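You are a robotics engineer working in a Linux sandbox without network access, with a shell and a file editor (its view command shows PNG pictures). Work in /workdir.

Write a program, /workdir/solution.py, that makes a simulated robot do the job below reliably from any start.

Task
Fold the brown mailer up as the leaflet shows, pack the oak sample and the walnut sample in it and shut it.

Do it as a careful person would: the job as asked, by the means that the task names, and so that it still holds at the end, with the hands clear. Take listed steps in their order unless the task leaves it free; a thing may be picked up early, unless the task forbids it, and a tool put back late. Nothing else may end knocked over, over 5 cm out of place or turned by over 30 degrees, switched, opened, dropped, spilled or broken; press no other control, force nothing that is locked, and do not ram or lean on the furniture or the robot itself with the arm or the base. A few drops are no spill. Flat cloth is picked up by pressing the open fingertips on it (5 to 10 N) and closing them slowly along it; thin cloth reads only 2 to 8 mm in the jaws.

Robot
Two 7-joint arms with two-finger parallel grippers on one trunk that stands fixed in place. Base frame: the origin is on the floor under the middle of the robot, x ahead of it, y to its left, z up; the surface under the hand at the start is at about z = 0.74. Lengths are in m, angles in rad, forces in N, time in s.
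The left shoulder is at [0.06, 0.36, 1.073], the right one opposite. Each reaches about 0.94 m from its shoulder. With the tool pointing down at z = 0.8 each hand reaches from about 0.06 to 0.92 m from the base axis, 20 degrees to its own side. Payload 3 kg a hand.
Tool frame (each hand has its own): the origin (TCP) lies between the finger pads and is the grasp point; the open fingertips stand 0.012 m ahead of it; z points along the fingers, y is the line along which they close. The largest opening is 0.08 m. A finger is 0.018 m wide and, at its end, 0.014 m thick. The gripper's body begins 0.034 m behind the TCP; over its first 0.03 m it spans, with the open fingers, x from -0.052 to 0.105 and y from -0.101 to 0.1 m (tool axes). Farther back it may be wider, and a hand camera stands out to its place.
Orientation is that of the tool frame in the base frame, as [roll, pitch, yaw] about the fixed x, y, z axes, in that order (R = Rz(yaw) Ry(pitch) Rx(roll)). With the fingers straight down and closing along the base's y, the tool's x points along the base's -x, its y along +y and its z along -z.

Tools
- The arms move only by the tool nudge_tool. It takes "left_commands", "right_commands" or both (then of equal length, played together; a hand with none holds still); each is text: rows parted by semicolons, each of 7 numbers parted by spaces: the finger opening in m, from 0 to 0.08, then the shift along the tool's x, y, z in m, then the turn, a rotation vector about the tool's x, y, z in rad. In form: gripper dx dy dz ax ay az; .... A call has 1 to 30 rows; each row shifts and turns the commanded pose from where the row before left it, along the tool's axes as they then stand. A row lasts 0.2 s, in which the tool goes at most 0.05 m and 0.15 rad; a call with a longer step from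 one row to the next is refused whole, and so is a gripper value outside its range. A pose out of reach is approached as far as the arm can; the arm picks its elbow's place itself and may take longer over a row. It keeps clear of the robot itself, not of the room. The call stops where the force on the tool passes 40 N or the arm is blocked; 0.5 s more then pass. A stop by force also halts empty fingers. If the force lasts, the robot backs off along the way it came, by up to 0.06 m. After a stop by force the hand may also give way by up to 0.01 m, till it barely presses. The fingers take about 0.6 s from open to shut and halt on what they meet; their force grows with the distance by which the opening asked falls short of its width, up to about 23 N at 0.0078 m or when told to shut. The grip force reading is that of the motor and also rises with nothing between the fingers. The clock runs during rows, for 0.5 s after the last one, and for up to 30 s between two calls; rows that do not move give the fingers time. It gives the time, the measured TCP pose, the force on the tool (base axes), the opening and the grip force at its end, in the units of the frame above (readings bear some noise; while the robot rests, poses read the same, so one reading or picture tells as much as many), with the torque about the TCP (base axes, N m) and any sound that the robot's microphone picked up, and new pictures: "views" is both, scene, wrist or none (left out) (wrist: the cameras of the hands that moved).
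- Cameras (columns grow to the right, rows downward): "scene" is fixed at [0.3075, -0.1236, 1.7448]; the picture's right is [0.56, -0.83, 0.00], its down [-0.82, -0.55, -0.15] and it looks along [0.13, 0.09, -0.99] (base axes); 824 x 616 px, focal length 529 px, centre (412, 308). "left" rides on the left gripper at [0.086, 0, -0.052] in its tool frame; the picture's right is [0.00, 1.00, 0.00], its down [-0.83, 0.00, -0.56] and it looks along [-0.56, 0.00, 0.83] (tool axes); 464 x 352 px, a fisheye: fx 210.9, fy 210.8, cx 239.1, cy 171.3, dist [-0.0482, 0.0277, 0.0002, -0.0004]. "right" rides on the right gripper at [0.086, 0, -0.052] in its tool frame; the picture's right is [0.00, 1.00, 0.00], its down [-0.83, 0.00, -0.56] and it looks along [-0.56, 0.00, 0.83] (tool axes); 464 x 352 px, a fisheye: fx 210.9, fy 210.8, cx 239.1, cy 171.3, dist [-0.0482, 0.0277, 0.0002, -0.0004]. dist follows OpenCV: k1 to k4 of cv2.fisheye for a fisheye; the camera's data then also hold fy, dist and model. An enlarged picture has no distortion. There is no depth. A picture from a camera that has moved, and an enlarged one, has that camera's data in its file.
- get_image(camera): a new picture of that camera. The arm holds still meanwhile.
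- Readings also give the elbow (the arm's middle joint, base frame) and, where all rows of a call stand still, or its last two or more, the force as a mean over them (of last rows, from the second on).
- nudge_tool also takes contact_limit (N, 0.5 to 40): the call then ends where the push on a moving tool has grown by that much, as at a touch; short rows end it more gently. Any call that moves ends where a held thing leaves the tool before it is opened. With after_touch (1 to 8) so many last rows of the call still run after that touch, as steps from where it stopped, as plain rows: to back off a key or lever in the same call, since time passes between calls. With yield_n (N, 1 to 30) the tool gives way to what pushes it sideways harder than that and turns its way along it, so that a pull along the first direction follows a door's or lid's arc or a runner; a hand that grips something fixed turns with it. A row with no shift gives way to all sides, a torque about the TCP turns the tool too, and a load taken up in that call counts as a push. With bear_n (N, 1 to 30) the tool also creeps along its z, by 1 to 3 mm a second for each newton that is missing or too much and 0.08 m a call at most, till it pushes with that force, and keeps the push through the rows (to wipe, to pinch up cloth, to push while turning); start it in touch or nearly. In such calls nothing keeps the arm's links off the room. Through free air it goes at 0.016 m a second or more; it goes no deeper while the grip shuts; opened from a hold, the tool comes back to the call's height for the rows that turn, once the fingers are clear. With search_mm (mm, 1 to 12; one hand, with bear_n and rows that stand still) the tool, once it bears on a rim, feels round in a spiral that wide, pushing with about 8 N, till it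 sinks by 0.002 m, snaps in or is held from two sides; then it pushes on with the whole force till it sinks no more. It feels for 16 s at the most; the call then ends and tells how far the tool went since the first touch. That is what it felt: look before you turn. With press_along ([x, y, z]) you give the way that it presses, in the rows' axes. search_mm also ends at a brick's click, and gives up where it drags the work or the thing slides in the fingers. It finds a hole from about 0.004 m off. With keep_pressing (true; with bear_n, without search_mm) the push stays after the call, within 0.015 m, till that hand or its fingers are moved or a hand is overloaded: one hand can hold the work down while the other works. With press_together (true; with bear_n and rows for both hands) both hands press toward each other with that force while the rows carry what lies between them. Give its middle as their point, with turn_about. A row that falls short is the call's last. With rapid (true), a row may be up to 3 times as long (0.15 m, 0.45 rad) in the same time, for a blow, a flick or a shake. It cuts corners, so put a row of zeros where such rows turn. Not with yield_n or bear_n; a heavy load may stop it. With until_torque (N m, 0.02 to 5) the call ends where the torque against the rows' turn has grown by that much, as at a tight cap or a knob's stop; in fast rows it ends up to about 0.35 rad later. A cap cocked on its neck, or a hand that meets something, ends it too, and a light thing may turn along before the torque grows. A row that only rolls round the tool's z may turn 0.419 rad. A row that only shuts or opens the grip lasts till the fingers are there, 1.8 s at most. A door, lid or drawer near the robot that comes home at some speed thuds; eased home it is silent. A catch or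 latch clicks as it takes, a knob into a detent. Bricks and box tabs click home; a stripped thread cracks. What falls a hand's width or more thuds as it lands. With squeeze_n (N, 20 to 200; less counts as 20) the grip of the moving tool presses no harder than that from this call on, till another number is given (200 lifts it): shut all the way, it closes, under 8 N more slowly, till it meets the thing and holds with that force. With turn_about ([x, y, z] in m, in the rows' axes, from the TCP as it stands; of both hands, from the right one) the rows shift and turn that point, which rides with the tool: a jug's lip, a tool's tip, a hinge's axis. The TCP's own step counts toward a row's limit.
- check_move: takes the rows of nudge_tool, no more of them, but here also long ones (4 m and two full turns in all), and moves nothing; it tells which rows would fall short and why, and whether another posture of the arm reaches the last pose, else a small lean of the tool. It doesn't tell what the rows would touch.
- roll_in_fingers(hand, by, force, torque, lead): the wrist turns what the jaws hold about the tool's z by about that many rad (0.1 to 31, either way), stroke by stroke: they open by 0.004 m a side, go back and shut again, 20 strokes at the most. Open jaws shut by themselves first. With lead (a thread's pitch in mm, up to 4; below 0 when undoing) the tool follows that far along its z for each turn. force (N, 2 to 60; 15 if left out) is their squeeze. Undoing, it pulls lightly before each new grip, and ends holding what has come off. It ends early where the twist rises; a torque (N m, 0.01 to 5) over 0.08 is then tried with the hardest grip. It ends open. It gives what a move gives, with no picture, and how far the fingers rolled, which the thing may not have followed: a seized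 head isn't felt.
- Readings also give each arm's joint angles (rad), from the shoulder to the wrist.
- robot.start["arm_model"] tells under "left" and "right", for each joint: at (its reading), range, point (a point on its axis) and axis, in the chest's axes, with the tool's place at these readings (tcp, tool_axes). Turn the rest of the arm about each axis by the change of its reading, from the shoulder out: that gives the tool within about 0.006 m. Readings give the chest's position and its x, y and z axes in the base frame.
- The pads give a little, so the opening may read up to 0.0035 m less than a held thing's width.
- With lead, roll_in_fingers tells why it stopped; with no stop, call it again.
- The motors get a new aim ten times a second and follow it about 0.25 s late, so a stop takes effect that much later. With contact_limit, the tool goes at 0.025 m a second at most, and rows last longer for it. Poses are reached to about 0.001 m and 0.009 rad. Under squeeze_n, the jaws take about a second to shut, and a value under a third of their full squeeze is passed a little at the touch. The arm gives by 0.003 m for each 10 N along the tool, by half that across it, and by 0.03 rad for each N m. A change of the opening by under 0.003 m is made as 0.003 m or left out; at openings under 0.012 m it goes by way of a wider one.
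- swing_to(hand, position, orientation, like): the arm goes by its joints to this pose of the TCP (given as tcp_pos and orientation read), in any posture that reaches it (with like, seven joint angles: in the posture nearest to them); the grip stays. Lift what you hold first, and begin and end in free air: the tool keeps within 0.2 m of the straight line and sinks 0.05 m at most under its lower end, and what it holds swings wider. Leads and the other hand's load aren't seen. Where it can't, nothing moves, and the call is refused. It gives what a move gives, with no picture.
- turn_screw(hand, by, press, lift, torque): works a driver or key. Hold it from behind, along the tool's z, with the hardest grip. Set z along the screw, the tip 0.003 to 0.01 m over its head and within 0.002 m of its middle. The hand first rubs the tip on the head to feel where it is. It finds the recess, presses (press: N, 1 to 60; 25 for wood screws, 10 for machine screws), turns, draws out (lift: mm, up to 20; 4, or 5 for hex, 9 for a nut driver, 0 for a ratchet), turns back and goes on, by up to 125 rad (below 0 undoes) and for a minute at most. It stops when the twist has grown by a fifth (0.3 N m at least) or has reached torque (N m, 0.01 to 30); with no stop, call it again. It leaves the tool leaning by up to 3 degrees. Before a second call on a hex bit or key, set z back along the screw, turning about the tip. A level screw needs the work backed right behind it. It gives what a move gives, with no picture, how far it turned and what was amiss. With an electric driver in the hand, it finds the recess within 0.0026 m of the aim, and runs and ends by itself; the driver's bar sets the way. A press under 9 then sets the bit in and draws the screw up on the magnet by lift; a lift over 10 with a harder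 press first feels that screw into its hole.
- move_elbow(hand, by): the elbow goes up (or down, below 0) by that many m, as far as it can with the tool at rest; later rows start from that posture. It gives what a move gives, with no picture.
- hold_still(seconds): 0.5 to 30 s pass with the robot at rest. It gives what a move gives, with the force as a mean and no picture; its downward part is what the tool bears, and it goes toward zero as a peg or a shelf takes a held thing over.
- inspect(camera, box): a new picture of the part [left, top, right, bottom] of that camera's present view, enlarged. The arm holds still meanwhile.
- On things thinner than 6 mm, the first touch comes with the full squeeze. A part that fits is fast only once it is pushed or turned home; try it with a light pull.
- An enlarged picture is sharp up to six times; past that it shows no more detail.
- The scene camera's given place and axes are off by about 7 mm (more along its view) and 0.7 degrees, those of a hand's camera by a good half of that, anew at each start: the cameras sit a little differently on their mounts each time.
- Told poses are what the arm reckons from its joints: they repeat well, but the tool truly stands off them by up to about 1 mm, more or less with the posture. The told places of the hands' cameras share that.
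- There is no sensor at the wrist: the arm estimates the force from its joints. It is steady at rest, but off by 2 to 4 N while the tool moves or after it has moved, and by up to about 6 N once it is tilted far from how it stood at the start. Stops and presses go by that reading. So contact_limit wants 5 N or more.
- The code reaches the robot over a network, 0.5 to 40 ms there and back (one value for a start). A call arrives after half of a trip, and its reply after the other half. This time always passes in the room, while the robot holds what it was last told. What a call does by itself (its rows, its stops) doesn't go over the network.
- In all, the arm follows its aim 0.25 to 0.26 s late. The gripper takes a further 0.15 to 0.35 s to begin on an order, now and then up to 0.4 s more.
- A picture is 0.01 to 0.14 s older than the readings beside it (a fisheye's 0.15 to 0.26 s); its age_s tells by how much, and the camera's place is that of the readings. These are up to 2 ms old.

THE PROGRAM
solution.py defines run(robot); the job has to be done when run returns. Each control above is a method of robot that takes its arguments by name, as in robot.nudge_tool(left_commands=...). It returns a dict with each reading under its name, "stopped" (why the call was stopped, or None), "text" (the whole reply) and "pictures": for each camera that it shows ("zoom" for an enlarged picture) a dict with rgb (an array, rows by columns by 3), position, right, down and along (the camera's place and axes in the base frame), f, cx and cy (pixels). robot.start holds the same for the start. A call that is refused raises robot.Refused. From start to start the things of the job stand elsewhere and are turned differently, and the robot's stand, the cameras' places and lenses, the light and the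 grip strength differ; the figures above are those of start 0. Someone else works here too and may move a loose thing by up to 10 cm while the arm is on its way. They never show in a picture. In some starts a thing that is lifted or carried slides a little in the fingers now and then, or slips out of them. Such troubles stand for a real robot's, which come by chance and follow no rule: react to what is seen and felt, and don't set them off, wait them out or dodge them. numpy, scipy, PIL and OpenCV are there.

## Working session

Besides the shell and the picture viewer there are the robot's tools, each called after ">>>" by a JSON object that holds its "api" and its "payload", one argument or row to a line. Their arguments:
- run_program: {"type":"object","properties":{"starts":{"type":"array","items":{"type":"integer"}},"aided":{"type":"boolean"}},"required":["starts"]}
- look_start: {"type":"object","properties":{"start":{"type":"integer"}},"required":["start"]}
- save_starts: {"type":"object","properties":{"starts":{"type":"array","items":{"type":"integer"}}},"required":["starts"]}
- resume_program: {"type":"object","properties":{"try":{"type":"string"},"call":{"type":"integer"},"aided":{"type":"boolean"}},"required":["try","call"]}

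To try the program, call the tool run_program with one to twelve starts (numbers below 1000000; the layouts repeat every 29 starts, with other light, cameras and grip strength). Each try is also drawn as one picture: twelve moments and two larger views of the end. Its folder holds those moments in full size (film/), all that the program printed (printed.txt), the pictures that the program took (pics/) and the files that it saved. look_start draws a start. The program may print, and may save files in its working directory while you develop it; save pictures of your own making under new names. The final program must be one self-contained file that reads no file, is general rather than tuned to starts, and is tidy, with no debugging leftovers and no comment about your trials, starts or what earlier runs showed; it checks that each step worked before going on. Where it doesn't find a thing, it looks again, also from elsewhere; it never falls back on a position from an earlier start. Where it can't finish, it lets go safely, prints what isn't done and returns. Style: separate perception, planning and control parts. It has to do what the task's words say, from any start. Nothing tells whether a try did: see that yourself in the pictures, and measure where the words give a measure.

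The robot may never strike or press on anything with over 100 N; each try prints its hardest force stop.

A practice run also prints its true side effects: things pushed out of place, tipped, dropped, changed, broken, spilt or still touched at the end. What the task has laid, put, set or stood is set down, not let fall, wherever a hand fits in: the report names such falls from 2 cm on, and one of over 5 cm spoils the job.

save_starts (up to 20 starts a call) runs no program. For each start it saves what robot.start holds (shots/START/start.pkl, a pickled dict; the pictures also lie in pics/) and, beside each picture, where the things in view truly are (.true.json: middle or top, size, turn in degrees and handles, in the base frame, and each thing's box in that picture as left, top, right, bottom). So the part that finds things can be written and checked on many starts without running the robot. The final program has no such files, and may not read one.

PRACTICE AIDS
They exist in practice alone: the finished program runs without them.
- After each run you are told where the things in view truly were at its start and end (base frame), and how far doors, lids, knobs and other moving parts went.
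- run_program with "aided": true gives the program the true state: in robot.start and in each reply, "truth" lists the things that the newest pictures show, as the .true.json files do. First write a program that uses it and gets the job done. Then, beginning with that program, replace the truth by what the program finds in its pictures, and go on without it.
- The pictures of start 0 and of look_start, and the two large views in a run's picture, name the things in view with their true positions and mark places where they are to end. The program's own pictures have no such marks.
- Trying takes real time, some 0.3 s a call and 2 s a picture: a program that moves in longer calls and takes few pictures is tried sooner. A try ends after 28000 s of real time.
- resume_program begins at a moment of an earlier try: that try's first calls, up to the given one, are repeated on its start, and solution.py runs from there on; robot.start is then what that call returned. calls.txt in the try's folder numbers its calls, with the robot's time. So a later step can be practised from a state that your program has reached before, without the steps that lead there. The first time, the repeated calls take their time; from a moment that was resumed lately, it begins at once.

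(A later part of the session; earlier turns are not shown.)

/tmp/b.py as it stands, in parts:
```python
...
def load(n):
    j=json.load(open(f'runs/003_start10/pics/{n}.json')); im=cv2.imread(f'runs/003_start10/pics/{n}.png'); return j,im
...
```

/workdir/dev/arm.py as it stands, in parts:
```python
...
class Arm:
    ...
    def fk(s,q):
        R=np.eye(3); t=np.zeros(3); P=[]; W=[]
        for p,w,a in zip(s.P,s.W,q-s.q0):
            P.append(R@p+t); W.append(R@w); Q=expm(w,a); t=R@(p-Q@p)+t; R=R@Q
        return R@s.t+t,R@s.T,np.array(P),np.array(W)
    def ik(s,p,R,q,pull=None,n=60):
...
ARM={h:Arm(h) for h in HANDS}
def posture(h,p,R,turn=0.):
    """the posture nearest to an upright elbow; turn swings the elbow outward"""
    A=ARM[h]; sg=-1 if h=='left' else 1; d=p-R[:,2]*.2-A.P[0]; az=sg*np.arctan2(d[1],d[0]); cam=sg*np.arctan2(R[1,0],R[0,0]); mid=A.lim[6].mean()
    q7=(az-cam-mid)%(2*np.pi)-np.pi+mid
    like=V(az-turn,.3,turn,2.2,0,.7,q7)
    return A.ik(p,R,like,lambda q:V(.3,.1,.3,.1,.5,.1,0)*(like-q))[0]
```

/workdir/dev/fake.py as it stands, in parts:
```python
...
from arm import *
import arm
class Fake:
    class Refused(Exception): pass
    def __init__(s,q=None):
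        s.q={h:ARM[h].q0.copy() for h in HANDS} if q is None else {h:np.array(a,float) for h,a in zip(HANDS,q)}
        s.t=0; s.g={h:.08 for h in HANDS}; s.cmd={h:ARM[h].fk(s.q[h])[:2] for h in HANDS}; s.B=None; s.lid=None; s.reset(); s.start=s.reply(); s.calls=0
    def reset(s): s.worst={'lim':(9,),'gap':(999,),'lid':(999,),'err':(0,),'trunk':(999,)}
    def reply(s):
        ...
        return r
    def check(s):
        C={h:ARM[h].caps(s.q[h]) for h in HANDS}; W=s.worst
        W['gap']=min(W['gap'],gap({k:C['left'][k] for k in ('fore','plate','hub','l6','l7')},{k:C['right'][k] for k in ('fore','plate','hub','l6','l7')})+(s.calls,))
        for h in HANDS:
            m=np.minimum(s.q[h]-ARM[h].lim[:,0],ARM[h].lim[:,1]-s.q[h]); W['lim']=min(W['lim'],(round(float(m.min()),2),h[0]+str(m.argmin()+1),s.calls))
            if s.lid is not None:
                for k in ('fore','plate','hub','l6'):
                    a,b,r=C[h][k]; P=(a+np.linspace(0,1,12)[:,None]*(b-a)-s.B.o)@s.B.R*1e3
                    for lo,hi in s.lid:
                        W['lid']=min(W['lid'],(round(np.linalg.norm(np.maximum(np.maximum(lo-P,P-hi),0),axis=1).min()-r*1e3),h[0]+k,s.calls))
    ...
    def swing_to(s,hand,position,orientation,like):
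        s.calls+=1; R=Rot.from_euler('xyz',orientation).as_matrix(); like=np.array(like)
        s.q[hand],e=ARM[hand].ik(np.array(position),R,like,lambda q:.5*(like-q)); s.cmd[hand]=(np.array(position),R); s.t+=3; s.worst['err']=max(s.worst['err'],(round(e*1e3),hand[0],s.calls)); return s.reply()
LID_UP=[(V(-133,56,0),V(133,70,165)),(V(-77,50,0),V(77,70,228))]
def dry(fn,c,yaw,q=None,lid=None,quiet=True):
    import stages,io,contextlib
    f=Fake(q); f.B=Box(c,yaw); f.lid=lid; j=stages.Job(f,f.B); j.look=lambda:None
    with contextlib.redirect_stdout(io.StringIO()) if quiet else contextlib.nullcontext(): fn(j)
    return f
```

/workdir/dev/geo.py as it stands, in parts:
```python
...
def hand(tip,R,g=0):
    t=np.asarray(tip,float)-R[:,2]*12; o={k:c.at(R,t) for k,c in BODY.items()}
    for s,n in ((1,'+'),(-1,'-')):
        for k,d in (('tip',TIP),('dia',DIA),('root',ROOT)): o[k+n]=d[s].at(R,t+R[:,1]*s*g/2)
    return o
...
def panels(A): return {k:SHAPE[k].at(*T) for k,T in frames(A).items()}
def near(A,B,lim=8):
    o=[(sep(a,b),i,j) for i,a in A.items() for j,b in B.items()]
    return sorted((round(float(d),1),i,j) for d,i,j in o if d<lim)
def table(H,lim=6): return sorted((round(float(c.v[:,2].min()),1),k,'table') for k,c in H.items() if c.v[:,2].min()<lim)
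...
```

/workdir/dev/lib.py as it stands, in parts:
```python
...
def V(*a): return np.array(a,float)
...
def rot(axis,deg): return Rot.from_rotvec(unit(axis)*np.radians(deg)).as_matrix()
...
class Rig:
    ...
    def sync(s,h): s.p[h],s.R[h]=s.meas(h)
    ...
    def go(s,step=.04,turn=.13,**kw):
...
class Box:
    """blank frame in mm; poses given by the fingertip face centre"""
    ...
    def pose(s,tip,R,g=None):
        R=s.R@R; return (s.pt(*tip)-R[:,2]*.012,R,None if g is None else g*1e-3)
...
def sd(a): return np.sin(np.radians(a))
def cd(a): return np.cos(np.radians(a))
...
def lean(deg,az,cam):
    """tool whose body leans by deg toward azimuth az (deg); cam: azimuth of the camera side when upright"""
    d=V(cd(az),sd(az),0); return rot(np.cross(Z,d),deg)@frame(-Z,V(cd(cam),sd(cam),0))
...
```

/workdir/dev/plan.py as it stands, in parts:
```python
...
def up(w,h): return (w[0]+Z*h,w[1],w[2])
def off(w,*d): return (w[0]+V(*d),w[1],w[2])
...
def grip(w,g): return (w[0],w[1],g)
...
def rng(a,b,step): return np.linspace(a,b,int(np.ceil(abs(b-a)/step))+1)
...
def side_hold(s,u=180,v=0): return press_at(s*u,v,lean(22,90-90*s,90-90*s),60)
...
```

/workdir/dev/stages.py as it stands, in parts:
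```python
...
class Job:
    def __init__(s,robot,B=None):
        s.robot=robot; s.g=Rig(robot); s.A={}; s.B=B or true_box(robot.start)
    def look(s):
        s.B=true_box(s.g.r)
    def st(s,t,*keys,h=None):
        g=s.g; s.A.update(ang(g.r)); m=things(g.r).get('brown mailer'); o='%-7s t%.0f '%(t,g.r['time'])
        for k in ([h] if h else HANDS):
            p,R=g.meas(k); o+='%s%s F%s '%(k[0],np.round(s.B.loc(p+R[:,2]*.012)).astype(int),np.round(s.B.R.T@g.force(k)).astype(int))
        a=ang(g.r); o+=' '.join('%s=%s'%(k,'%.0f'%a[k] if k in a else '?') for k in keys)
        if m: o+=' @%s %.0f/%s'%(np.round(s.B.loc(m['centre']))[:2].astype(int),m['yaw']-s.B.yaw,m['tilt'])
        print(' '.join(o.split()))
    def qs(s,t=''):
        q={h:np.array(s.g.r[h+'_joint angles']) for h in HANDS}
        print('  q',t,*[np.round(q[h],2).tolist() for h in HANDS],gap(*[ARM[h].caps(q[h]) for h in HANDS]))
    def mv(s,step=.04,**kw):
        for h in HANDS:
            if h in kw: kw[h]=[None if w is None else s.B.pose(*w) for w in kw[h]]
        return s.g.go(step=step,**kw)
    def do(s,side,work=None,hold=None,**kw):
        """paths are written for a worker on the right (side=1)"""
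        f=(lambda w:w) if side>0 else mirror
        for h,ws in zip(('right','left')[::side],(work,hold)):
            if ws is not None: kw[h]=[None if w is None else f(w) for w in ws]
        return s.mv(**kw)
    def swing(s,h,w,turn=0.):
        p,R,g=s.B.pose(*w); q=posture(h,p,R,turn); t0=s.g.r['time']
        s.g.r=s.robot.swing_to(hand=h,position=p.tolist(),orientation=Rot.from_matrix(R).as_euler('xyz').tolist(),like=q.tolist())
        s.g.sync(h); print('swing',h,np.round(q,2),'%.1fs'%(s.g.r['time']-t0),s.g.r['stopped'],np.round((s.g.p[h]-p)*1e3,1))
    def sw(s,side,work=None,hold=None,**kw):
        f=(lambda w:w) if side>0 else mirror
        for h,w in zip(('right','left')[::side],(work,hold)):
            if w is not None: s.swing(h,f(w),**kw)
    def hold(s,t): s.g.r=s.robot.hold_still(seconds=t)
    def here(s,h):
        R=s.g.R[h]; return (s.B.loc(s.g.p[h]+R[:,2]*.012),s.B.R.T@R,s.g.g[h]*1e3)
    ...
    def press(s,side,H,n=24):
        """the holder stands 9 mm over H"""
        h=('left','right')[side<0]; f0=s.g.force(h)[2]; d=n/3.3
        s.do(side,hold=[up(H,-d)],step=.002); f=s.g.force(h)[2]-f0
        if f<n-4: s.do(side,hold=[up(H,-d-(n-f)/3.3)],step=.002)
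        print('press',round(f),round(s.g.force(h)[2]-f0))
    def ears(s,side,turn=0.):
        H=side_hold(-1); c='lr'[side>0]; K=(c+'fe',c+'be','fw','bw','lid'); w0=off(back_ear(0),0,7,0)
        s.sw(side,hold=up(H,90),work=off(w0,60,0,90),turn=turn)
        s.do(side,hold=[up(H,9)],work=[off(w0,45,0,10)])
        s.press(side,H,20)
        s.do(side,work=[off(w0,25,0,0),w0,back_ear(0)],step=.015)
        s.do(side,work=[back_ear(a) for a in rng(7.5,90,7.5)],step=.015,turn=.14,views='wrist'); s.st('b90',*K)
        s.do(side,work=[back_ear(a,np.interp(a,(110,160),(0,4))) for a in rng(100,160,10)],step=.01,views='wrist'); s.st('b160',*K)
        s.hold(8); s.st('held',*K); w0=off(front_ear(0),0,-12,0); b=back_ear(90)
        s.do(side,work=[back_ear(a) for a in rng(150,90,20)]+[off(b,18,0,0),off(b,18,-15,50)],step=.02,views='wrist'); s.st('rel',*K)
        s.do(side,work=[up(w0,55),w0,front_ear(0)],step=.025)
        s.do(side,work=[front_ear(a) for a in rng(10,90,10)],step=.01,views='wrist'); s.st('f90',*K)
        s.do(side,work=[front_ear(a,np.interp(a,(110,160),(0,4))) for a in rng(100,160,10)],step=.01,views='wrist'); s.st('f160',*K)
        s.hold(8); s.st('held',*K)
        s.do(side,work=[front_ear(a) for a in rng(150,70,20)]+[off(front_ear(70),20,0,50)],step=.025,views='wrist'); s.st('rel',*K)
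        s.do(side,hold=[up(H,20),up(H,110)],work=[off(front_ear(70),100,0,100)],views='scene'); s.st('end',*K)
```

```bash
cd /workdir; cat > /tmp/p3.py <<'E'
import sys; sys.path.insert(0,'/workdir/dev')
from fake import *
for c in ((.378,.046),(.41,.046)):
  for side in (-1,1):
    for turn in (.4,.8,1.2):
        f=dry(lambda j:j.ears(side,turn),c,-85,lid=LID_UP); print(c,side,turn,f.worst['lim'],f.worst['gap'],f.worst['lid'],f.worst['err'])
E
python3 /tmp/p3.py
python3 - <<'E'
s=open('/workdir/dev/stages.py').read()
s=s.replace("    def ears(s,side,turn=0.):","""    def drag(s,side,c,yaw,turn=.8):
        H=side_hold(-1); s.sw(side,hold=up(H,90),turn=turn); s.do(side,hold=[up(H,9)]); s.press(side,H,12)
        h=('left','right')[side<0]; w=s.here(h); B0=s.B; ws=[]
        for t in np.linspace(0,1,11)[1:]: ws.append(Box(B0.o[:2]*(1-t)+V(*c)*t,B0.yaw*(1-t)+yaw*t).pose(*w))
        s.g.go(step=.015,**{h:ws}); s.B=Box(c,yaw); s.do(side,hold=[up(H,20),up(H,90)],views='scene'); s.st('drag','fw','bw'); s.look()
    def ears(s,side,turn=.8):""")
open('/workdir/dev/stages.py','w').write(s)
E
cat > solution.py <<'E'
import sys; sys.path.insert(0,'/workdir/dev')
from stages import *
def run(robot):
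    s=Job(robot); s.drag(-1,(.50,.08),-90); s.qs(); s.ears(-1); s.qs()
E
```

```text
(0.378, 0.046) -1 0.4 (0.0, 'l5', 7) (-30, 'hub', 'hub', 8) (-25, 'lhub', 8) (16, 'l', 11)
(0.378, 0.046) -1 0.8 (0.0, 'l5', 7) (24, 'hub', 'hub', 10) (-25, 'lhub', 8) (16, 'l', 11)
(0.378, 0.046) -1 1.2 (0.0, 'l1', 12) (134, 'hub', 'plate', 8) (0, 'll6', 8) (81, 'l', 13)
(0.378, 0.046) 1 0.4 (0.0, 'r5', 11) (23, 'hub', 'hub', 10) (-31, 'rhub', 13) (17, 'r', 8)
(0.378, 0.046) 1 0.8 (0.12, 'l4', 16) (40, 'hub', 'plate', 8) (0, 'rl6', 8) (0, 'r', 16)
(0.378, 0.046) 1 1.2 (0.01, 'l4', 16) (131, 'hub', 'plate', 8) (0, 'rl6', 8) (0, 'r', 16)
(0.41, 0.046) -1 0.4 (0.0, 'l5', 11) (-46, 'hub', 'hub', 8) (-25, 'lhub', 8) (12, 'l', 11)
(0.41, 0.046) -1 0.8 (0.0, 'l6', 7) (35, 'hub', 'plate', 8) (-2, 'll6', 8) (16, 'l', 8)
(0.41, 0.046) -1 1.2 (0.0, 'l4', 16) (137, 'hub', 'hub', 8) (0, 'll6', 8) (1, 'l', 16)
(0.41, 0.046) 1 0.4 (0.19, 'l4', 16) (52, 'hub', 'hub', 8) (0, 'rl6', 8) (0, 'r', 16)
(0.41, 0.046) 1 0.8 (0.2, 'l4', 16) (61, 'hub', 'plate', 8) (0, 'rl6', 8) (0, 'r', 16)
(0.41, 0.046) 1 1.2 (0.1, 'l4', 16) (135, 'hub', 'plate', 8) (0, 'rl6', 8) (0, 'r', 16)
```

>>> {"api": "resume_program", "payload": {
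  "try": "041_start0",
  "call": 27,
  "aided": true
}}

```text
start 0: the program ran to its end; ended at 115 s after 4 calls; force stops 1, the hardest at 40 N; side effects: mailer right inner is still touched; picture: runs/045_start0/film.png
truly, at the start (base frame, m): brown mailer middle [0.397, 0.05, 0.741], turned -93.0 degrees; oak sample middle [0.394, -0.258, 0.748], turned 83.0 degrees; brown mailer inside top [0.401, 0.05, 0.743], turned -93.0 degrees; walnut sample middle [0.621, -0.184, 0.748], turned -27.0 degrees; brown mailer left lid wing middle [0.576, 0.144, 0.741], turned to 0.0 degrees (shut 90.0, open 0.0); brown mailer left back ear middle [0.49, 0.159, 0.741], turned to 0.0 degrees (shut 90.0, open 0.0); brown mailer lid middle [0.569, 0.039, 0.741], turned to -0.0 degrees (shut 90.0, open 0.0); brown mailer back wall middle [0.484, 0.045, 0.741], turned to -0.0 degrees (shut 90.0, open 0.0); brown mailer tuck flap middle [0.651, 0.034, 0.741], turned to -0.0 degrees (shut 90.0, open 0.0); brown mailer left outer wall middle [0.405, 0.174, 0.741], turned to -0.0 degrees (shut 90.0, open 0.0); brown mailer left wall top middle [0.407, 0.207, 0.741], turned to 0.0 degrees (shut 90.0, open 0.0); brown mailer left inner wall middle [0.409, 0.241, 0.741], turned to 0.0 degrees (shut 90.0, open 0.0); end bracket middle [0.525, -0.438, 0.757], turned 5.0 degrees; brown mailer right lid wing middle [0.564, -0.065, 0.741], turned to 0.0 degrees (shut 90.0, open 0.0); brown mailer right back ear middle [0.476, -0.07, 0.741], turned to 0.0 degrees (shut 90.0, open 0.0); brown mailer left front ear middle [0.319, 0.17, 0.741], turned to -0.0 degrees (shut 90.0, open 0.0)
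truly, at the end (base frame, m): brown mailer middle [0.39, 0.052, 0.742], turned -84.0 degrees; oak sample middle [0.394, -0.258, 0.748], turned 83.0 degrees; brown mailer inside top [0.394, 0.052, 0.743], turned -84.0 degrees; walnut sample middle [0.621, -0.184, 0.748], turned -27.0 degrees; brown mailer right inner wall middle [0.412, -0.138, 0.741], turned to 0.0 degrees (shut 90.0, open 0.0); brown mailer right wall top middle [0.408, -0.105, 0.742], turned to -0.0 degrees (shut 90.0, open 0.0); brown mailer right outer wall middle [0.404, -0.071, 0.742], turned to -0.0 degrees (shut 90.0, open 0.0); brown mailer right back ear middle [0.464, -0.055, 0.77], turned to -0.7 degrees (shut 90.0, open 0.0); brown mailer right front ear middle [0.342, -0.069, 0.77], turned to -6.2 degrees (shut 90.0, open 0.0); brown mailer right lid wing middle [0.476, -0.043, 0.857], turned to 0.1 degrees (shut 90.0, open 0.0); brown mailer left lid wing middle [0.452, 0.164, 0.857], turned to 0.0 degrees (shut 90.0, open 0.0); brown mailer back wall middle [0.451, 0.059, 0.772], turned to 80.7 degrees (shut 90.0, open 0.0); brown mailer tuck flap middle [0.468, 0.061, 0.937], turned to 16.0 degrees (shut 90.0, open 0.0); brown mailer front wall middle [0.331, 0.045, 0.772], turned to 84.6 degrees (shut 90.0, open 0.0); brown mailer lid middle [0.464, 0.06, 0.856], turned to 1.1 degrees (shut 90.0, open 0.0); brown mailer left back ear middle [0.439, 0.173, 0.77], turned to -0.7 degrees (shut 90.0, open 0.0)
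truly, parts that move: brown mailer left lid wing turns from 90 (shut) to 0 (open) degrees: 0 at the start, 0 to 0 on the way, 0 at the end; brown mailer left back ear turns from 90 (shut) to 0 (open) degrees: 0 at the start, -0.7 to 0 on the way, -0.7 at the end; brown mailer lid turns from 90 (shut) to 0 (open) degrees: -0 at the start, -0 to 1.4 on the way, 1.1 at the end; brown mailer back wall turns from 90 (shut) to 0 (open) degrees: -0 at the start, -0 to 82.6 on the way, 80.7 at the end; brown mailer tuck flap turns from 90 (shut) to 0 (open) degrees: -0 at the start, -0 to 16 on the way, 16 at the end; brown mailer left outer wall turns from 90 (shut) to 0 (open) degrees: -0 at the start, -0 to -0 on the way, -0 at the end; brown mailer left wall top turns from 90 (shut) to 0 (open) degrees: 0 at the start, 0 to 0 on the way, 0 at the end; brown mailer left inner wall turns from 90 (shut) to 0 (open) degrees: 0 at the start, 0 to 0 on the way, 0 at the end
swing right [-0.97  0.38  1.35  2.81 -0.    0.14 -1.31] 4.2s None [ 0.  -0.2  0.3]
press 12 12
STOP stopped in row 4 (right hand): the force on the tool passed its limit at 40 N (the readings are from after the
at stop    t=115.2 | l z0.9808 err(mm)[0. 0. 0.] a0.000 F[ 3.1 -0.2  1.5] w0.0000 | r z0.7575 err(mm)[0. 0. 0.] a0.000 F[-1.6 -1.9  2.5] w0.0602
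bw=81 fw=85 lbe=-1 llw=0 lid=1 rbe=-1 rfe=-6 riw=0 rlw=0 row=-0 rwt=-0 tf=16 @[0.39, 0.052, 0.742] -84.0 tilt 0
```

```bash
cd /workdir; cat runs/045_start0/calls.txt | tail -5 | cut -c1-900; grep -l "drag" runs/*/printed.txt | head; cat > solution.py <<'E'
import sys; sys.path.insert(0,'/workdir/dev')
from stages import *
def run(robot):
    s=Job(robot); g=s.g; g.strict=False
    H=side_hold(-1); side=-1; s.sw(side,hold=up(H,90),turn=.8); s.do(side,hold=[up(H,9)]); s.press(side,H,12)
    for i,st in enumerate((.002,.004,.008,.015)):
        w=s.here('right'); s.mv(right=[off(w,0,st*4e3,0)],step=st); s.st('d',h='right'); s.qs()
    w=s.here('right'); s.mv(right=[off(w,-30,0,0)],step=.01); s.st('d',h='right'); s.qs()
E
```

```text
27 106.6 s nudge_tool
28 110.8 s swing_to
29 111.9 s nudge_tool
30 113.9 s nudge_tool
31 115.2 s nudge_tool
runs/011_start10/printed.txt
runs/013_start10/printed.txt
runs/014_start10/printed.txt
```

>>> {"api": "resume_program", "payload": {
  "try": "041_start0",
  "call": 27,
  "aided": true
}}

```text
start 0: the program ran to its end; ended at 120 s after 8 calls; force stops 1, the hardest at 40 N; side effects: none; picture: runs/046_start0/film.png
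truly, at the start (base frame, m): brown mailer middle [0.397, 0.05, 0.741], turned -93.0 degrees; oak sample middle [0.394, -0.258, 0.748], turned 83.0 degrees; brown mailer inside top [0.401, 0.05, 0.743], turned -93.0 degrees; walnut sample middle [0.621, -0.184, 0.748], turned -27.0 degrees; brown mailer left lid wing middle [0.576, 0.144, 0.741], turned to 0.0 degrees (shut 90.0, open 0.0); brown mailer left back ear middle [0.49, 0.159, 0.741], turned to 0.0 degrees (shut 90.0, open 0.0); brown mailer lid middle [0.569, 0.039, 0.741], turned to -0.0 degrees (shut 90.0, open 0.0); brown mailer back wall middle [0.484, 0.045, 0.741], turned to -0.0 degrees (shut 90.0, open 0.0); brown mailer tuck flap middle [0.651, 0.034, 0.741], turned to -0.0 degrees (shut 90.0, open 0.0); brown mailer left outer wall middle [0.405, 0.174, 0.741], turned to -0.0 degrees (shut 90.0, open 0.0); brown mailer left wall top middle [0.407, 0.207, 0.741], turned to 0.0 degrees (shut 90.0, open 0.0); brown mailer left inner wall middle [0.409, 0.241, 0.741], turned to 0.0 degrees (shut 90.0, open 0.0); end bracket middle [0.525, -0.438, 0.757], turned 5.0 degrees; brown mailer right lid wing middle [0.564, -0.065, 0.741], turned to 0.0 degrees (shut 90.0, open 0.0); brown mailer right back ear middle [0.476, -0.07, 0.741], turned to 0.0 degrees (shut 90.0, open 0.0); brown mailer left front ear middle [0.319, 0.17, 0.741], turned to -0.0 degrees (shut 90.0, open 0.0)
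truly, at the end (base frame, m): brown mailer middle [0.414, 0.051, 0.742], turned -81.0 degrees; brown mailer inside top [0.418, 0.052, 0.743], turned -81.0 degrees; walnut sample middle [0.621, -0.184, 0.748], turned -27.0 degrees; brown mailer right wall top middle [0.44, -0.105, 0.742], turned to -0.0 degrees (shut 90.0, open 0.0); brown mailer right inner wall middle [0.445, -0.138, 0.742], turned to 0.0 degrees (shut 90.0, open 0.0); brown mailer right outer wall middle [0.434, -0.071, 0.742], turned to 0.0 degrees (shut 90.0, open 0.0); brown mailer right back ear middle [0.494, -0.052, 0.77], turned to -0.7 degrees (shut 90.0, open 0.0); brown mailer right front ear middle [0.372, -0.072, 0.77], turned to -6.2 degrees (shut 90.0, open 0.0); brown mailer right lid wing middle [0.507, -0.04, 0.856], turned to 0.1 degrees (shut 90.0, open 0.0); brown mailer left lid wing middle [0.473, 0.166, 0.856], turned to 0.0 degrees (shut 90.0, open 0.0); brown mailer back wall middle [0.476, 0.061, 0.772], turned to 79.6 degrees (shut 90.0, open 0.0); brown mailer front wall middle [0.356, 0.042, 0.772], turned to 84.6 degrees (shut 90.0, open 0.0); brown mailer tuck flap middle [0.496, 0.064, 0.937], turned to 16.0 degrees (shut 90.0, open 0.0); brown mailer lid middle [0.49, 0.063, 0.856], turned to 0.9 degrees (shut 90.0, open 0.0); brown mailer left back ear middle [0.457, 0.174, 0.77], turned to -0.7 degrees (shut 90.0, open 0.0); brown mailer left inner wall middle [0.384, 0.24, 0.742], turned to -0.0 degrees (shut 90.0, open 0.0)
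truly, parts that move: brown mailer left lid wing turns from 90 (shut) to 0 (open) degrees: 0 at the start, 0 to 0 on the way, 0 at the end; brown mailer left back ear turns from 90 (shut) to 0 (open) degrees: 0 at the start, -0.7 to 0 on the way, -0.7 at the end; brown mailer lid turns from 90 (shut) to 0 (open) degrees: -0 at the start, -0 to 1.4 on the way, 0.9 at the end; brown mailer back wall turns from 90 (shut) to 0 (open) degrees: -0 at the start, -0 to 82.6 on the way, 79.6 at the end; brown mailer tuck flap turns from 90 (shut) to 0 (open) degrees: -0 at the start, -0 to 16 on the way, 16 at the end; brown mailer left outer wall turns from 90 (shut) to 0 (open) degrees: -0 at the start, -0 to -0 on the way, -0 at the end; brown mailer left wall top turns from 90 (shut) to 0 (open) degrees: 0 at the start, 0 to 0 on the way, 0 at the end; brown mailer left inner wall turns from 90 (shut) to 0 (open) degrees: 0 at the start, 0 to 0 on the way, -0 at the end
swing right [-0.97  0.38  1.35  2.81 -0.    0.14 -1.31] 4.2s None [ 0.  -0.3  0. ]
press 8 8
d t115 r[179 7 6] F[ 0 -8 14] @[-1 5] -0/0
  q  [-0.82, -0.08, 0.97, 2.33, 0.33, 1.21, -0.08] [-0.38, 0.59, 0.72, 2.71, -0.08, -0.09, -1.34] (336, 'body', 'hub')
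d t116 r[179 23 6] F[ 2 -6 14] @[-1 17] 1/0
  q  [-0.82, -0.08, 0.97, 2.33, 0.33, 1.21, -0.08] [-0.38, 0.6, 0.71, 2.66, -0.08, -0.05, -1.35] (326, 'body', 'hub')
d t118 r[179 55 6] F[ 2 -6 12] @[ 1 35] 4/0
  q  [-0.82, -0.08, 0.97, 2.33, 0.33, 1.21, -0.08] [-0.37, 0.62, 0.69, 2.57, -0.09, 0.02, -1.35] (310, 'body', 'hub')
STOP stopped in row 2 (right hand): the force on the tool passed its limit at 40 N (the readings are from after the
d t119 r[180 61 6] F[ 1 -2 3] @[ 0 37] 4/0
  q  [-0.82, -0.08, 0.97, 2.33, 0.33, 1.21, -0.08] [-0.37, 0.63, 0.69, 2.56, -0.09, 0.03, -1.35] (307, 'body', 'hub')
d t120 r[150 60 6] F[ 1 -3 -1] @[-2 36] 4/0
  q  [-0.82, -0.08, 0.97, 2.33, 0.33, 1.21, -0.08] [-0.27, 0.63, 0.67, 2.53, -0.08, 0.02, -1.3] (289, 'body', 'hub')
```

```bash
cd /workdir; for r in 011 013 014; do echo == $r; grep -n -B2 -A2 drag runs/${r}_start10/printed.txt | cut -c1-260 | head -30; done; ls runs/011_start10
```

```text
== 011
1-           t=8.6 | l z0.7555 err(mm)[0. 0. 0.] a0.000 F[-3.5  1.8 10.1] w0.0500 | r z0.9027 err(mm)[-0.5 -0.6  0.4] a0.003 F[ 0.7  0.4 -0.1] w0.0000
2-           t=10.5 | l z0.7554 err(mm)[ 2.7 -1.2  3.1] a0.005 F[ 5.  -0.2 15.7] w0.0500 | r z0.9027 err(mm)[-0.4 -0.6  0.4] a0.003 F[0.5 0.3 0. ] w0.0000
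3:dragged [ 152.3 -130.5  162.4] [0.5 0.3 0. ] 0.0 0.0 [0.393, 0.172, 0.741] -87.0 0
4-down [ 129.6 -131.5  130.8] [ 0.5 -0.5  1.2] 0.0 0.0 [0.393, 0.172, 0.741] -87.0 0
5-0 [ 129.8 -129.2  131.1] [0.2 0.1 1.1] 0.0 0.0 [0.393, 0.172, 0.741] -87.0 0
== 013
1:dragged [ 205.6 -125.5  161.6] [1.3 0.3 0.3] 0.0 -0.0 [0.393, 0.171, 0.741] -87.0 0
2-down [  73.7 -135.3    3.6] [ 0.8 -0.4  1.6] 0.0 -0.0 [0.393, 0.171, 0.741] -87.0 0
3-0 [  73.5 -124.7    4.2] [0.4 0.1 1.2] 0.0 -0.0 [0.393, 0.171, 0.741] -87.0 0
== 014
1:dragged [ 205.6 -125.5  161.6] [1.3 0.3 0.3] 0.0 -0.0 [0.393, 0.171, 0.741] -87.0 0
2-down [  73.9 -135.7    3.7] [0.8 0.3 1.9] 0.0 -0.0 [0.393, 0.171, 0.741] -87.0 0
3-0 [  73.8 -126.6    4.2] [-2.4  0.2  2.9] 0.0 0.0 [0.393, 0.171, 0.741] -87.0 0
calls.txt
film
film.png
pics
printed.txt
solution.py
```

```bash
cd /workdir; cat dev/lay.py; cat dev/rect.py; python3 - <<'E'
import json
for i in range(29):
    T=json.load(open(f'/workdir/shots/{i}/pics/000_scene.true.json'))
    T=T.get('things',T) if isinstance(T,dict) else T
    d={a['name']:a for a in T}
    f=lambda k:(' %.2f,%.2f/%4.0f'%(*d[k]['centre'][:2],d[k]['yaw']) if k in d else ' ?')
    print(i,f('brown mailer'),f('oak sample'),f('walnut sample'),[k for k in d if 'mailer' not in k and 'sample' not in k])
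E
```

```text
import json,glob,sys,pickle
sys.path.insert(0,'dev')
from lib import *
for s in range(29):
    T={}
    for c in ('scene','left','right'):
        t=json.load(open(f'shots/{s}/pics/000_{c}.true.json'))
        if isinstance(t,dict): t=t.get('things',t)
        for a in t: T[a['name']]=a
    m=T['brown mailer']
    o=lambda k:(np.round(T[k]['centre'][:2],2),round(T[k]['yaw'])) if k in T else None
    print(s,m['centre'][:2],m['yaw'],o('oak sample'),o('walnut sample'),[ (k,np.round(T[k].get('centre',T[k].get('top'))[:2],2),T[k].get('yaw')) for k in T if 'leaf' in k])
import pickle,sys,cv2,numpy as np
def top(p,x=(.15,.95),y=(-.55,.6),s=.004,z=.7403):
    X,Y=np.meshgrid(np.arange(x[1],x[0],-s),np.arange(y[1],y[0],-s),indexing='ij')
    d=np.stack([X,Y,np.full_like(X,z)],-1)-p['position']; w=d@np.array(p['along'])
    return cv2.remap(np.asarray(p['rgb']),(p['cx']+p['f']*(d@np.array(p['right']))/w).astype('f4'),(p['cy']+p['f']*(d@np.array(p['down']))/w).astype('f4'),cv2.INTER_AREA)[...,::-1].copy()
if __name__=='__main__':
    o=[]
    for k in range(30):
        im=top(pickle.load(open(f'shots/{k}/start.pkl','rb'))['pictures']['scene'])
        for x in (.3,.5,.7,.8): im[int((.95-x)/.004),::4]=(0,255,255)
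        for y in (-.2,0,.2,.4): im[::4,int((.6-y)/.004)]=(0,255,255)
        cv2.putText(im,str(k),(3,18),0,.6,(0,0,255),2); o.append(im)
    cv2.imwrite('/tmp/m.png',np.vstack([np.hstack(o[i:i+5]) for i in range(0,30,5)]))
0  0.40,0.05/ -93  0.39,-0.26/  83  0.62,-0.18/ -27 ['end bracket']
1  0.46,0.04/ -97  0.47,-0.32/   7  0.59,-0.22/ -96 ['end bracket', 'chain link']
2  0.44,0.15/-113  0.38,-0.14/ -51  0.63,-0.13/ 123 ['end bracket', 'chain link']
3  0.57,0.15/-173  0.78,-0.16/  53  0.80,0.01/  55 []
4  0.44,0.21/-100  0.37,-0.24/  33  0.63,-0.07/-103 ['end bracket']
5  0.50,0.19/ -91  0.52,-0.19/-164  0.71,-0.07/ 160 ['end bracket', 'chain link']
6  0.53,0.09/ -64  0.42,-0.20/ -39  0.72,-0.25/ 143 ['end bracket', 'chain link']
7  0.45,0.13/  -9  0.40,-0.10/  33  0.72,-0.07/ 156 ['end bracket', 'chain link']
8  0.46,0.22/  -7  0.43,-0.01/ 146  0.48,-0.16/-159 ['end bracket']
9  0.52,0.09/-135  0.40,-0.23/  75  0.53,-0.23/  -5 ['end bracket']
10  0.42,0.17/ -87  0.54,-0.09/ -79  0.44,-0.18/ 109 ['end bracket', 'red sanding drum']
11  0.59,0.18/  25  0.46,-0.06/-164  0.66,-0.04/ -11 ['end bracket', 'chain link']
12  0.50,0.19/ 122  0.37,-0.14/ -80  0.61,-0.20/  18 ['end bracket']
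13  0.42,0.10/-102  0.42,-0.19/  -9  0.63,-0.15/-121 ['end bracket']
14  0.44,0.10/ -50  0.38,-0.24/ 177  0.60,-0.23/ -90 ['end bracket', 'knurled screw']
15  0.39,0.17/ -82  0.39,-0.14/-173  0.55,-0.06/  14 ['red sanding drum', 'end bracket', 'knurled screw']
16  0.55,0.17/  41  0.36,-0.21/ 153  0.51,-0.15/-177 ['end bracket', 'red sanding drum', 'knurled screw']
17  0.44,0.10/ -25  0.32,-0.22/ -35  0.46,-0.23/  96 ['end bracket']
18  0.41,0.09/-121  0.42,-0.27/ -90  0.67,-0.27/  26 ['end bracket', 'red sanding drum']
19  0.45,0.10/ -26  0.40,-0.09/ 172  0.36,-0.20/ 136 ['end bracket']
20  0.53,0.23/ -93  0.42,-0.16/ 110  0.62,-0.05/  91 ['end bracket']
21  0.45,0.13/ -69  0.46,-0.16/-106  0.73,-0.01/ 176 ['end bracket', 'chain link']
22  0.39,0.08/ -69  0.36,-0.19/  91  0.57,-0.23/  92 ['end bracket']
23  0.44,0.20/ 156  0.49,-0.16/  49  0.67,-0.08/  80 ['end bracket', 'red sanding drum']
24  0.43,0.19/ -89  0.42,-0.18/ -78  0.56,-0.09/  36 ['end bracket']
25  0.34,0.09/ -98  0.35,-0.20/-169  0.48,-0.20/ 137 ['end bracket']
26  0.40,0.16/-102  0.39,-0.18/  69  0.57,-0.08/ 158 ['end bracket']
27  0.44,0.24/ -61  0.39,-0.19/-150  0.45,-0.08/-170 ['end bracket', 'chain link']
28  0.39,0.05/ -94  0.55,-0.24/ 164  0.50,-0.15/ 174 ['end bracket', 'chain link']
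```

```bash
cd /workdir; python3 dev/rect.py
```

```text
(no output)
```

View /tmp/m.png

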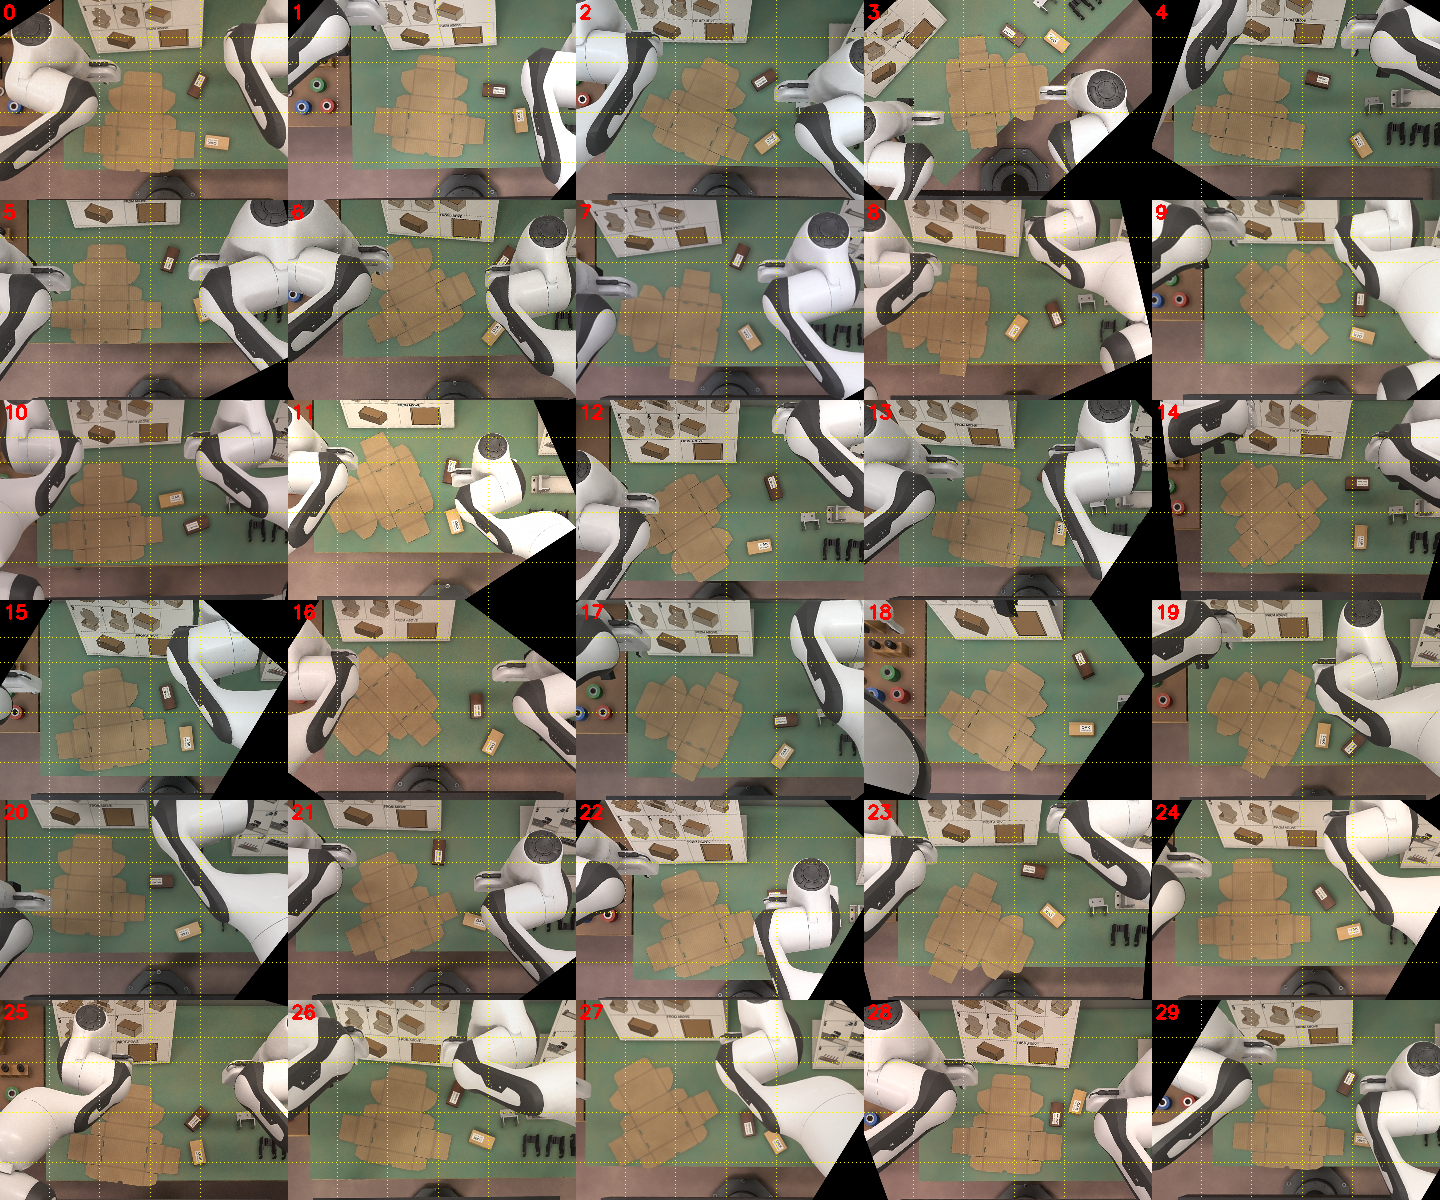

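```bash
cd /workdir; cat >> dev/plan.py <<'E'
def wall_grip(u,a=85,z=33,tilt=0,g=0):
    """grip on the front wall; tilt leans the hand along the wall toward +u"""
    d=V(0,-cd(a),sd(a)); return (V(u,-56.5,1.5)+d*(z-1.5),rot(X,90-a)@lean(tilt,0,0),g)
E
python3 - <<'E'
s=open('/workdir/dev/stages.py').read()
a=s.index("    def drag("); b=s.index("    def ears(")
s=s[:a]+'''    def carry(s,c,yaw,turn=.8):
        h='right'; G=wall_grip(45,g=36); s.swing(h,off(G,0,-5,70),turn); s.mv(right=[off(G,0,-5,70),G],step=.025); s.mv(right=[grip(G,0)]*4); s.st('grip','fw',h=h)
        w=grip(G,0); B0=s.B; ws=[]
        for t in (.02,.07,.15,.3,.5,.7,.85,.93,.98,1): ws.append(Box(B0.o[:2]*(1-t)+V(*c)*t,B0.yaw*(1-t)+yaw*t).pose(*w))
        s.g.go(step=.015,**{h:ws}); s.B=Box(c,yaw); s.mv(right=[G]*3+[off(G,0,-5,70)],views='scene'); s.st('carry','fw','bw'); s.look()
'''+s[b:]
open('/workdir/dev/stages.py','w').write(s)
E
cat > solution.py <<'E'
import sys; sys.path.insert(0,'/workdir/dev')
from stages import *
def run(robot):
    s=Job(robot); s.carry((.51,.09),-90); s.qs(); s.ears(-1); s.qs()
E
```

```text
(no output)
```

>>> {"api": "resume_program", "payload": {
  "try": "041_start0",
  "call": 27,
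  "aided": true
}}

```text
start 0: the program ran to its end; ended at 111 s after 2 calls; force stops 1, the hardest at 40 N; side effects: mailer front is still touched; picture: runs/047_start0/film.png
truly, at the start (base frame, m): brown mailer middle [0.397, 0.05, 0.741], turned -93.0 degrees; oak sample middle [0.394, -0.258, 0.748], turned 83.0 degrees; brown mailer inside top [0.401, 0.05, 0.743], turned -93.0 degrees; walnut sample middle [0.621, -0.184, 0.748], turned -27.0 degrees; brown mailer left lid wing middle [0.576, 0.144, 0.741], turned to 0.0 degrees (shut 90.0, open 0.0); brown mailer left back ear middle [0.49, 0.159, 0.741], turned to 0.0 degrees (shut 90.0, open 0.0); brown mailer lid middle [0.569, 0.039, 0.741], turned to -0.0 degrees (shut 90.0, open 0.0); brown mailer back wall middle [0.484, 0.045, 0.741], turned to -0.0 degrees (shut 90.0, open 0.0); brown mailer tuck flap middle [0.651, 0.034, 0.741], turned to -0.0 degrees (shut 90.0, open 0.0); brown mailer left outer wall middle [0.405, 0.174, 0.741], turned to -0.0 degrees (shut 90.0, open 0.0); brown mailer left wall top middle [0.407, 0.207, 0.741], turned to 0.0 degrees (shut 90.0, open 0.0); brown mailer left inner wall middle [0.409, 0.241, 0.741], turned to 0.0 degrees (shut 90.0, open 0.0); end bracket middle [0.525, -0.438, 0.757], turned 5.0 degrees; brown mailer right lid wing middle [0.564, -0.065, 0.741], turned to 0.0 degrees (shut 90.0, open 0.0); brown mailer right back ear middle [0.476, -0.07, 0.741], turned to 0.0 degrees (shut 90.0, open 0.0); brown mailer left front ear middle [0.319, 0.17, 0.741], turned to -0.0 degrees (shut 90.0, open 0.0)
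truly, at the end (base frame, m): brown mailer middle [0.35, 0.083, 0.741], turned -85.0 degrees; oak sample middle [0.394, -0.258, 0.748], turned 83.0 degrees; brown mailer inside top [0.354, 0.083, 0.743], turned -85.0 degrees; walnut sample middle [0.621, -0.184, 0.748], turned -27.0 degrees; brown mailer right front ear middle [0.299, -0.037, 0.77], turned to -6.2 degrees (shut 90.0, open 0.0); brown mailer right outer wall middle [0.361, -0.041, 0.742], turned to 0.2 degrees (shut 90.0, open 0.0); brown mailer front wall middle [0.292, 0.078, 0.772], turned to 85.4 degrees (shut 90.0, open 0.0); brown mailer right wall top middle [0.364, -0.074, 0.742], turned to -0.1 degrees (shut 90.0, open 0.0); brown mailer right back ear middle [0.422, -0.026, 0.77], turned to -0.7 degrees (shut 90.0, open 0.0); brown mailer right lid wing middle [0.435, -0.015, 0.857], turned to -0.1 degrees (shut 90.0, open 0.0); brown mailer right inner wall middle [0.367, -0.107, 0.742], turned to 0.1 degrees (shut 90.0, open 0.0); brown mailer back wall middle [0.412, 0.088, 0.772], turned to 80.0 degrees (shut 90.0, open 0.0); brown mailer lid middle [0.426, 0.089, 0.856], turned to 1.2 degrees (shut 90.0, open 0.0); brown mailer left lid wing middle [0.417, 0.193, 0.857], turned to 0.0 degrees (shut 90.0, open 0.0); brown mailer tuck flap middle [0.431, 0.09, 0.937], turned to 16.0 degrees (shut 90.0, open 0.0); brown mailer left front ear middle [0.279, 0.192, 0.77], turned to -6.2 degrees (shut 90.0, open 0.0)
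truly, parts that move: brown mailer left lid wing turns from 90 (shut) to 0 (open) degrees: 0 at the start, 0 to 0 on the way, 0 at the end; brown mailer left back ear turns from 90 (shut) to 0 (open) degrees: 0 at the start, -0.7 to 0 on the way, -0.7 at the end; brown mailer lid turns from 90 (shut) to 0 (open) degrees: -0 at the start, -0 to 1.4 on the way, 1.2 at the end; brown mailer back wall turns from 90 (shut) to 0 (open) degrees: -0 at the start, -0 to 82.6 on the way, 80 at the end; brown mailer tuck flap turns from 90 (shut) to 0 (open) degrees: -0 at the start, -0 to 16 on the way, 16 at the end; brown mailer left outer wall turns from 90 (shut) to 0 (open) degrees: -0 at the start, -0 to -0 on the way, -0 at the end; brown mailer left wall top turns from 90 (shut) to 0 (open) degrees: 0 at the start, 0 to 0 on the way, 0 at the end; brown mailer left inner wall turns from 90 (shut) to 0 (open) degrees: 0 at the start, 0 to 0 on the way, 0 at the end
swing right [ 0.27  0.13  0.64  2.63 -0.4   0.37 -0.39] 2.9s None [ 0.1 -0.5 -0.3]
STOP stopped in row 4 (right hand): the force on the tool passed its limit at 40 N (the readings are from after the
at stop    t=110.8 | l z0.9810 err(mm)[0. 0. 0.] a0.000 F[ 2.7 -0.4  1.8] w0.0000 | r z0.8163 err(mm)[0. 0. 0.] a0.000 F[-2.8 -2.5  6.1] w0.0365
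bw=80 fw=85 lfe=-6 llw=0 lid=1 rbe=-1 rfe=-6 riw=0 rlw=-0 row=0 rwt=-0 tf=16 @[0.35, 0.083, 0.741] -85.0 tilt 0
```

```bash
cd /workdir; python3 - <<'E'
s=open('/workdir/dev/stages.py').read()
a=s.index("    def swing("); b=s.index("    def hold(s,t)")
s=s[:a]+'''    def rise(s,z=240):
        ws={h:[up(s.here(h),z-s.here(h)[0][2])] for h in HANDS if s.here(h)[0][2]<z-20}
        if ws: s.mv(**ws)
    def swing(s,h,w,turn=.8,z=240):
        p,R,g=s.B.pose(*w); q=posture(h,p,R,turn); t0=s.g.r['time']
        for k in rng(0,z-w[0][2],15): q=ARM[h].ik(p+Z*k*1e-3,R,q)[0]
        p=p+Z*k*1e-3
        s.g.r=s.robot.swing_to(hand=h,position=p.tolist(),orientation=Rot.from_matrix(R).as_euler('xyz').tolist(),like=q.tolist())
        s.g.sync(h)
        if s.g.r['stopped'] or np.abs(q-s.g.r[h+'_joint angles']).max()>.1: print('swing',h,np.round(q,2),s.g.r[h+'_joint angles'],'%.1fs'%(s.g.r['time']-t0),s.g.r['stopped'],np.round((s.g.p[h]-p)*1e3,1))
    def enter(s,side,work=None,hold=None,turn=.8):
        f=(lambda w:w) if side>0 else mirror; s.rise(); ws={}
        for h,w in zip(('right','left')[::side],(work,hold)):
            if w is not None: s.swing(h,f(w),turn); ws[h]=[up(f(w),30),f(w)]
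        s.mv(**ws)
'''+s[b:]
s=s.replace("s.swing(h,off(G,0,-5,70),turn); s.mv(right=[off(G,0,-5,70),G],step=.025)","s.enter(1,work=off(G,0,-4,45),turn=turn); s.mv(right=[G],step=.015)")
s=s.replace("        s.sw(side,hold=up(H,90),work=off(w0,60,0,90),turn=turn)\n        s.do(side,hold=[up(H,9)],work=[off(w0,45,0,10)])\n","        s.enter(side,hold=up(H,9),work=off(w0,60,0,10),turn=turn)\n")
s=s.replace("s.A={}; s.B=B","s.A={}; s.N={}; robot.job=s; s.B=B")
open('/workdir/dev/stages.py','w').write(s)
s=open('/workdir/dev/fake.py').read()
s=s.replace("import arm\n","import arm,geo\n")
s=s.replace("s.calls=0\n","s.calls=0; s.hits={}; s.job=None; s.geo=False\n",1)
s=s.replace("    def check(s):\n","""    def check(s):
        if s.geo:
            B=s.job.B; P=geo.panels(s.job.N); Hs=[]
            for h in HANDS:
                p,R=ARM[h].fk(s.q[h])[:2]; H=geo.hand(B.loc(p+R[:,2]*.012),B.R.T@R,s.g[h]*1e3); Hs.append(H)
                for d,i,j in geo.near(H,P,s.geo)+geo.table(H,s.geo):
                    k=(s.calls,h[0],i.rstrip('+-'),j); s.hits[k]=min(d,s.hits.get(k,99))
            for d,i,j in geo.near(*Hs,20): k=(s.calls,'hh',i,j); s.hits[k]=min(d,s.hits.get(k,99))
""")
s=s.replace("def dry(fn,c,yaw,q=None,lid=None,quiet=True):","def dry(fn,c,yaw,q=None,lid=None,quiet=True,N=None,lim=0):").replace("j.look=lambda:None","j.look=lambda:None; j.N=dict(N or {}); f.geo=lim")
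s+='''def hits(f,skip=('tip',)):
    o={}
    for (c,h,i,j),d in sorted(f.hits.items()):
        if i not in skip: o.setdefault((c,h),[]).append('%s/%s:%g'%(i,j,d))
    for k,v in o.items(): print(*k,*v)
'''
open('/workdir/dev/fake.py','w').write(s)
E
cat > /tmp/p3.py <<'E'
import sys; sys.path.insert(0,'/workdir/dev')
from fake import *
N=dict(fw=85,bw=81,tf=16,lfe=-6,rfe=-6)
def fn(j): j.carry((.51,.09),-90); j.robot.B=j.B; j.ears(-1)
f=dry(fn,(.378,.046),-85,lid=LID_UP,N=N,lim=6); print(f.worst); hits(f)
E
time python3 /tmp/p3.py
```

```text
{'lim': (0.36, 'l4', 18), 'gap': (28, 'fore', 'fore', 15), 'lid': (-27, 'rl6', 5), 'err': (0, 'r', 23), 'trunk': (999,)}
4 r dia/fw:-1.5
5 r bbox/lid:-28.1 body/lid:-83.4 cam/lid:-5.1 cam/rlw:-12.4 dia/bw:-9.2 dia/fw:-4.3 dia/lid:-4.8 l6/tf:-13 l7/lid:-20.3 l7/tf:-25.1 mid/lid:-37.5 root/bw:4 root/fw:1.5 root/lid:-9 strut/lid:0.6 strut/rlw:1.3
7 hh body/body:-8.6 dia-/body:15.1 root-/body:15.1
12 r dia/riw:2.7 dia/table:5.7
13 l dia/lbe:-0.7 mid/llw:4
13 r dia/riw:2.7 dia/table:5.7
14 l dia/lbe:-0.3
14 r dia/riw:2.7 dia/table:5.7
15 l bbox/lid:-14.1
15 r dia/riw:2.7 dia/table:5.7
17 l bbox/lid:-4.3
17 r dia/riw:2.7 dia/table:5.7
18 l dia/lfe:-6.2
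18 r dia/riw:2.7 dia/table:5.7
19 l dia/lfe:-6.2
19 r dia/riw:2.7 dia/table:5.7
20 l body/fw:5.8 body/lfe:4.8
20 r dia/riw:2.7 dia/table:5.7
22 r dia/riw:2.7 dia/table:5.7
real	0m2.592s
user	0m2.568s
sys	0m0.097s
```

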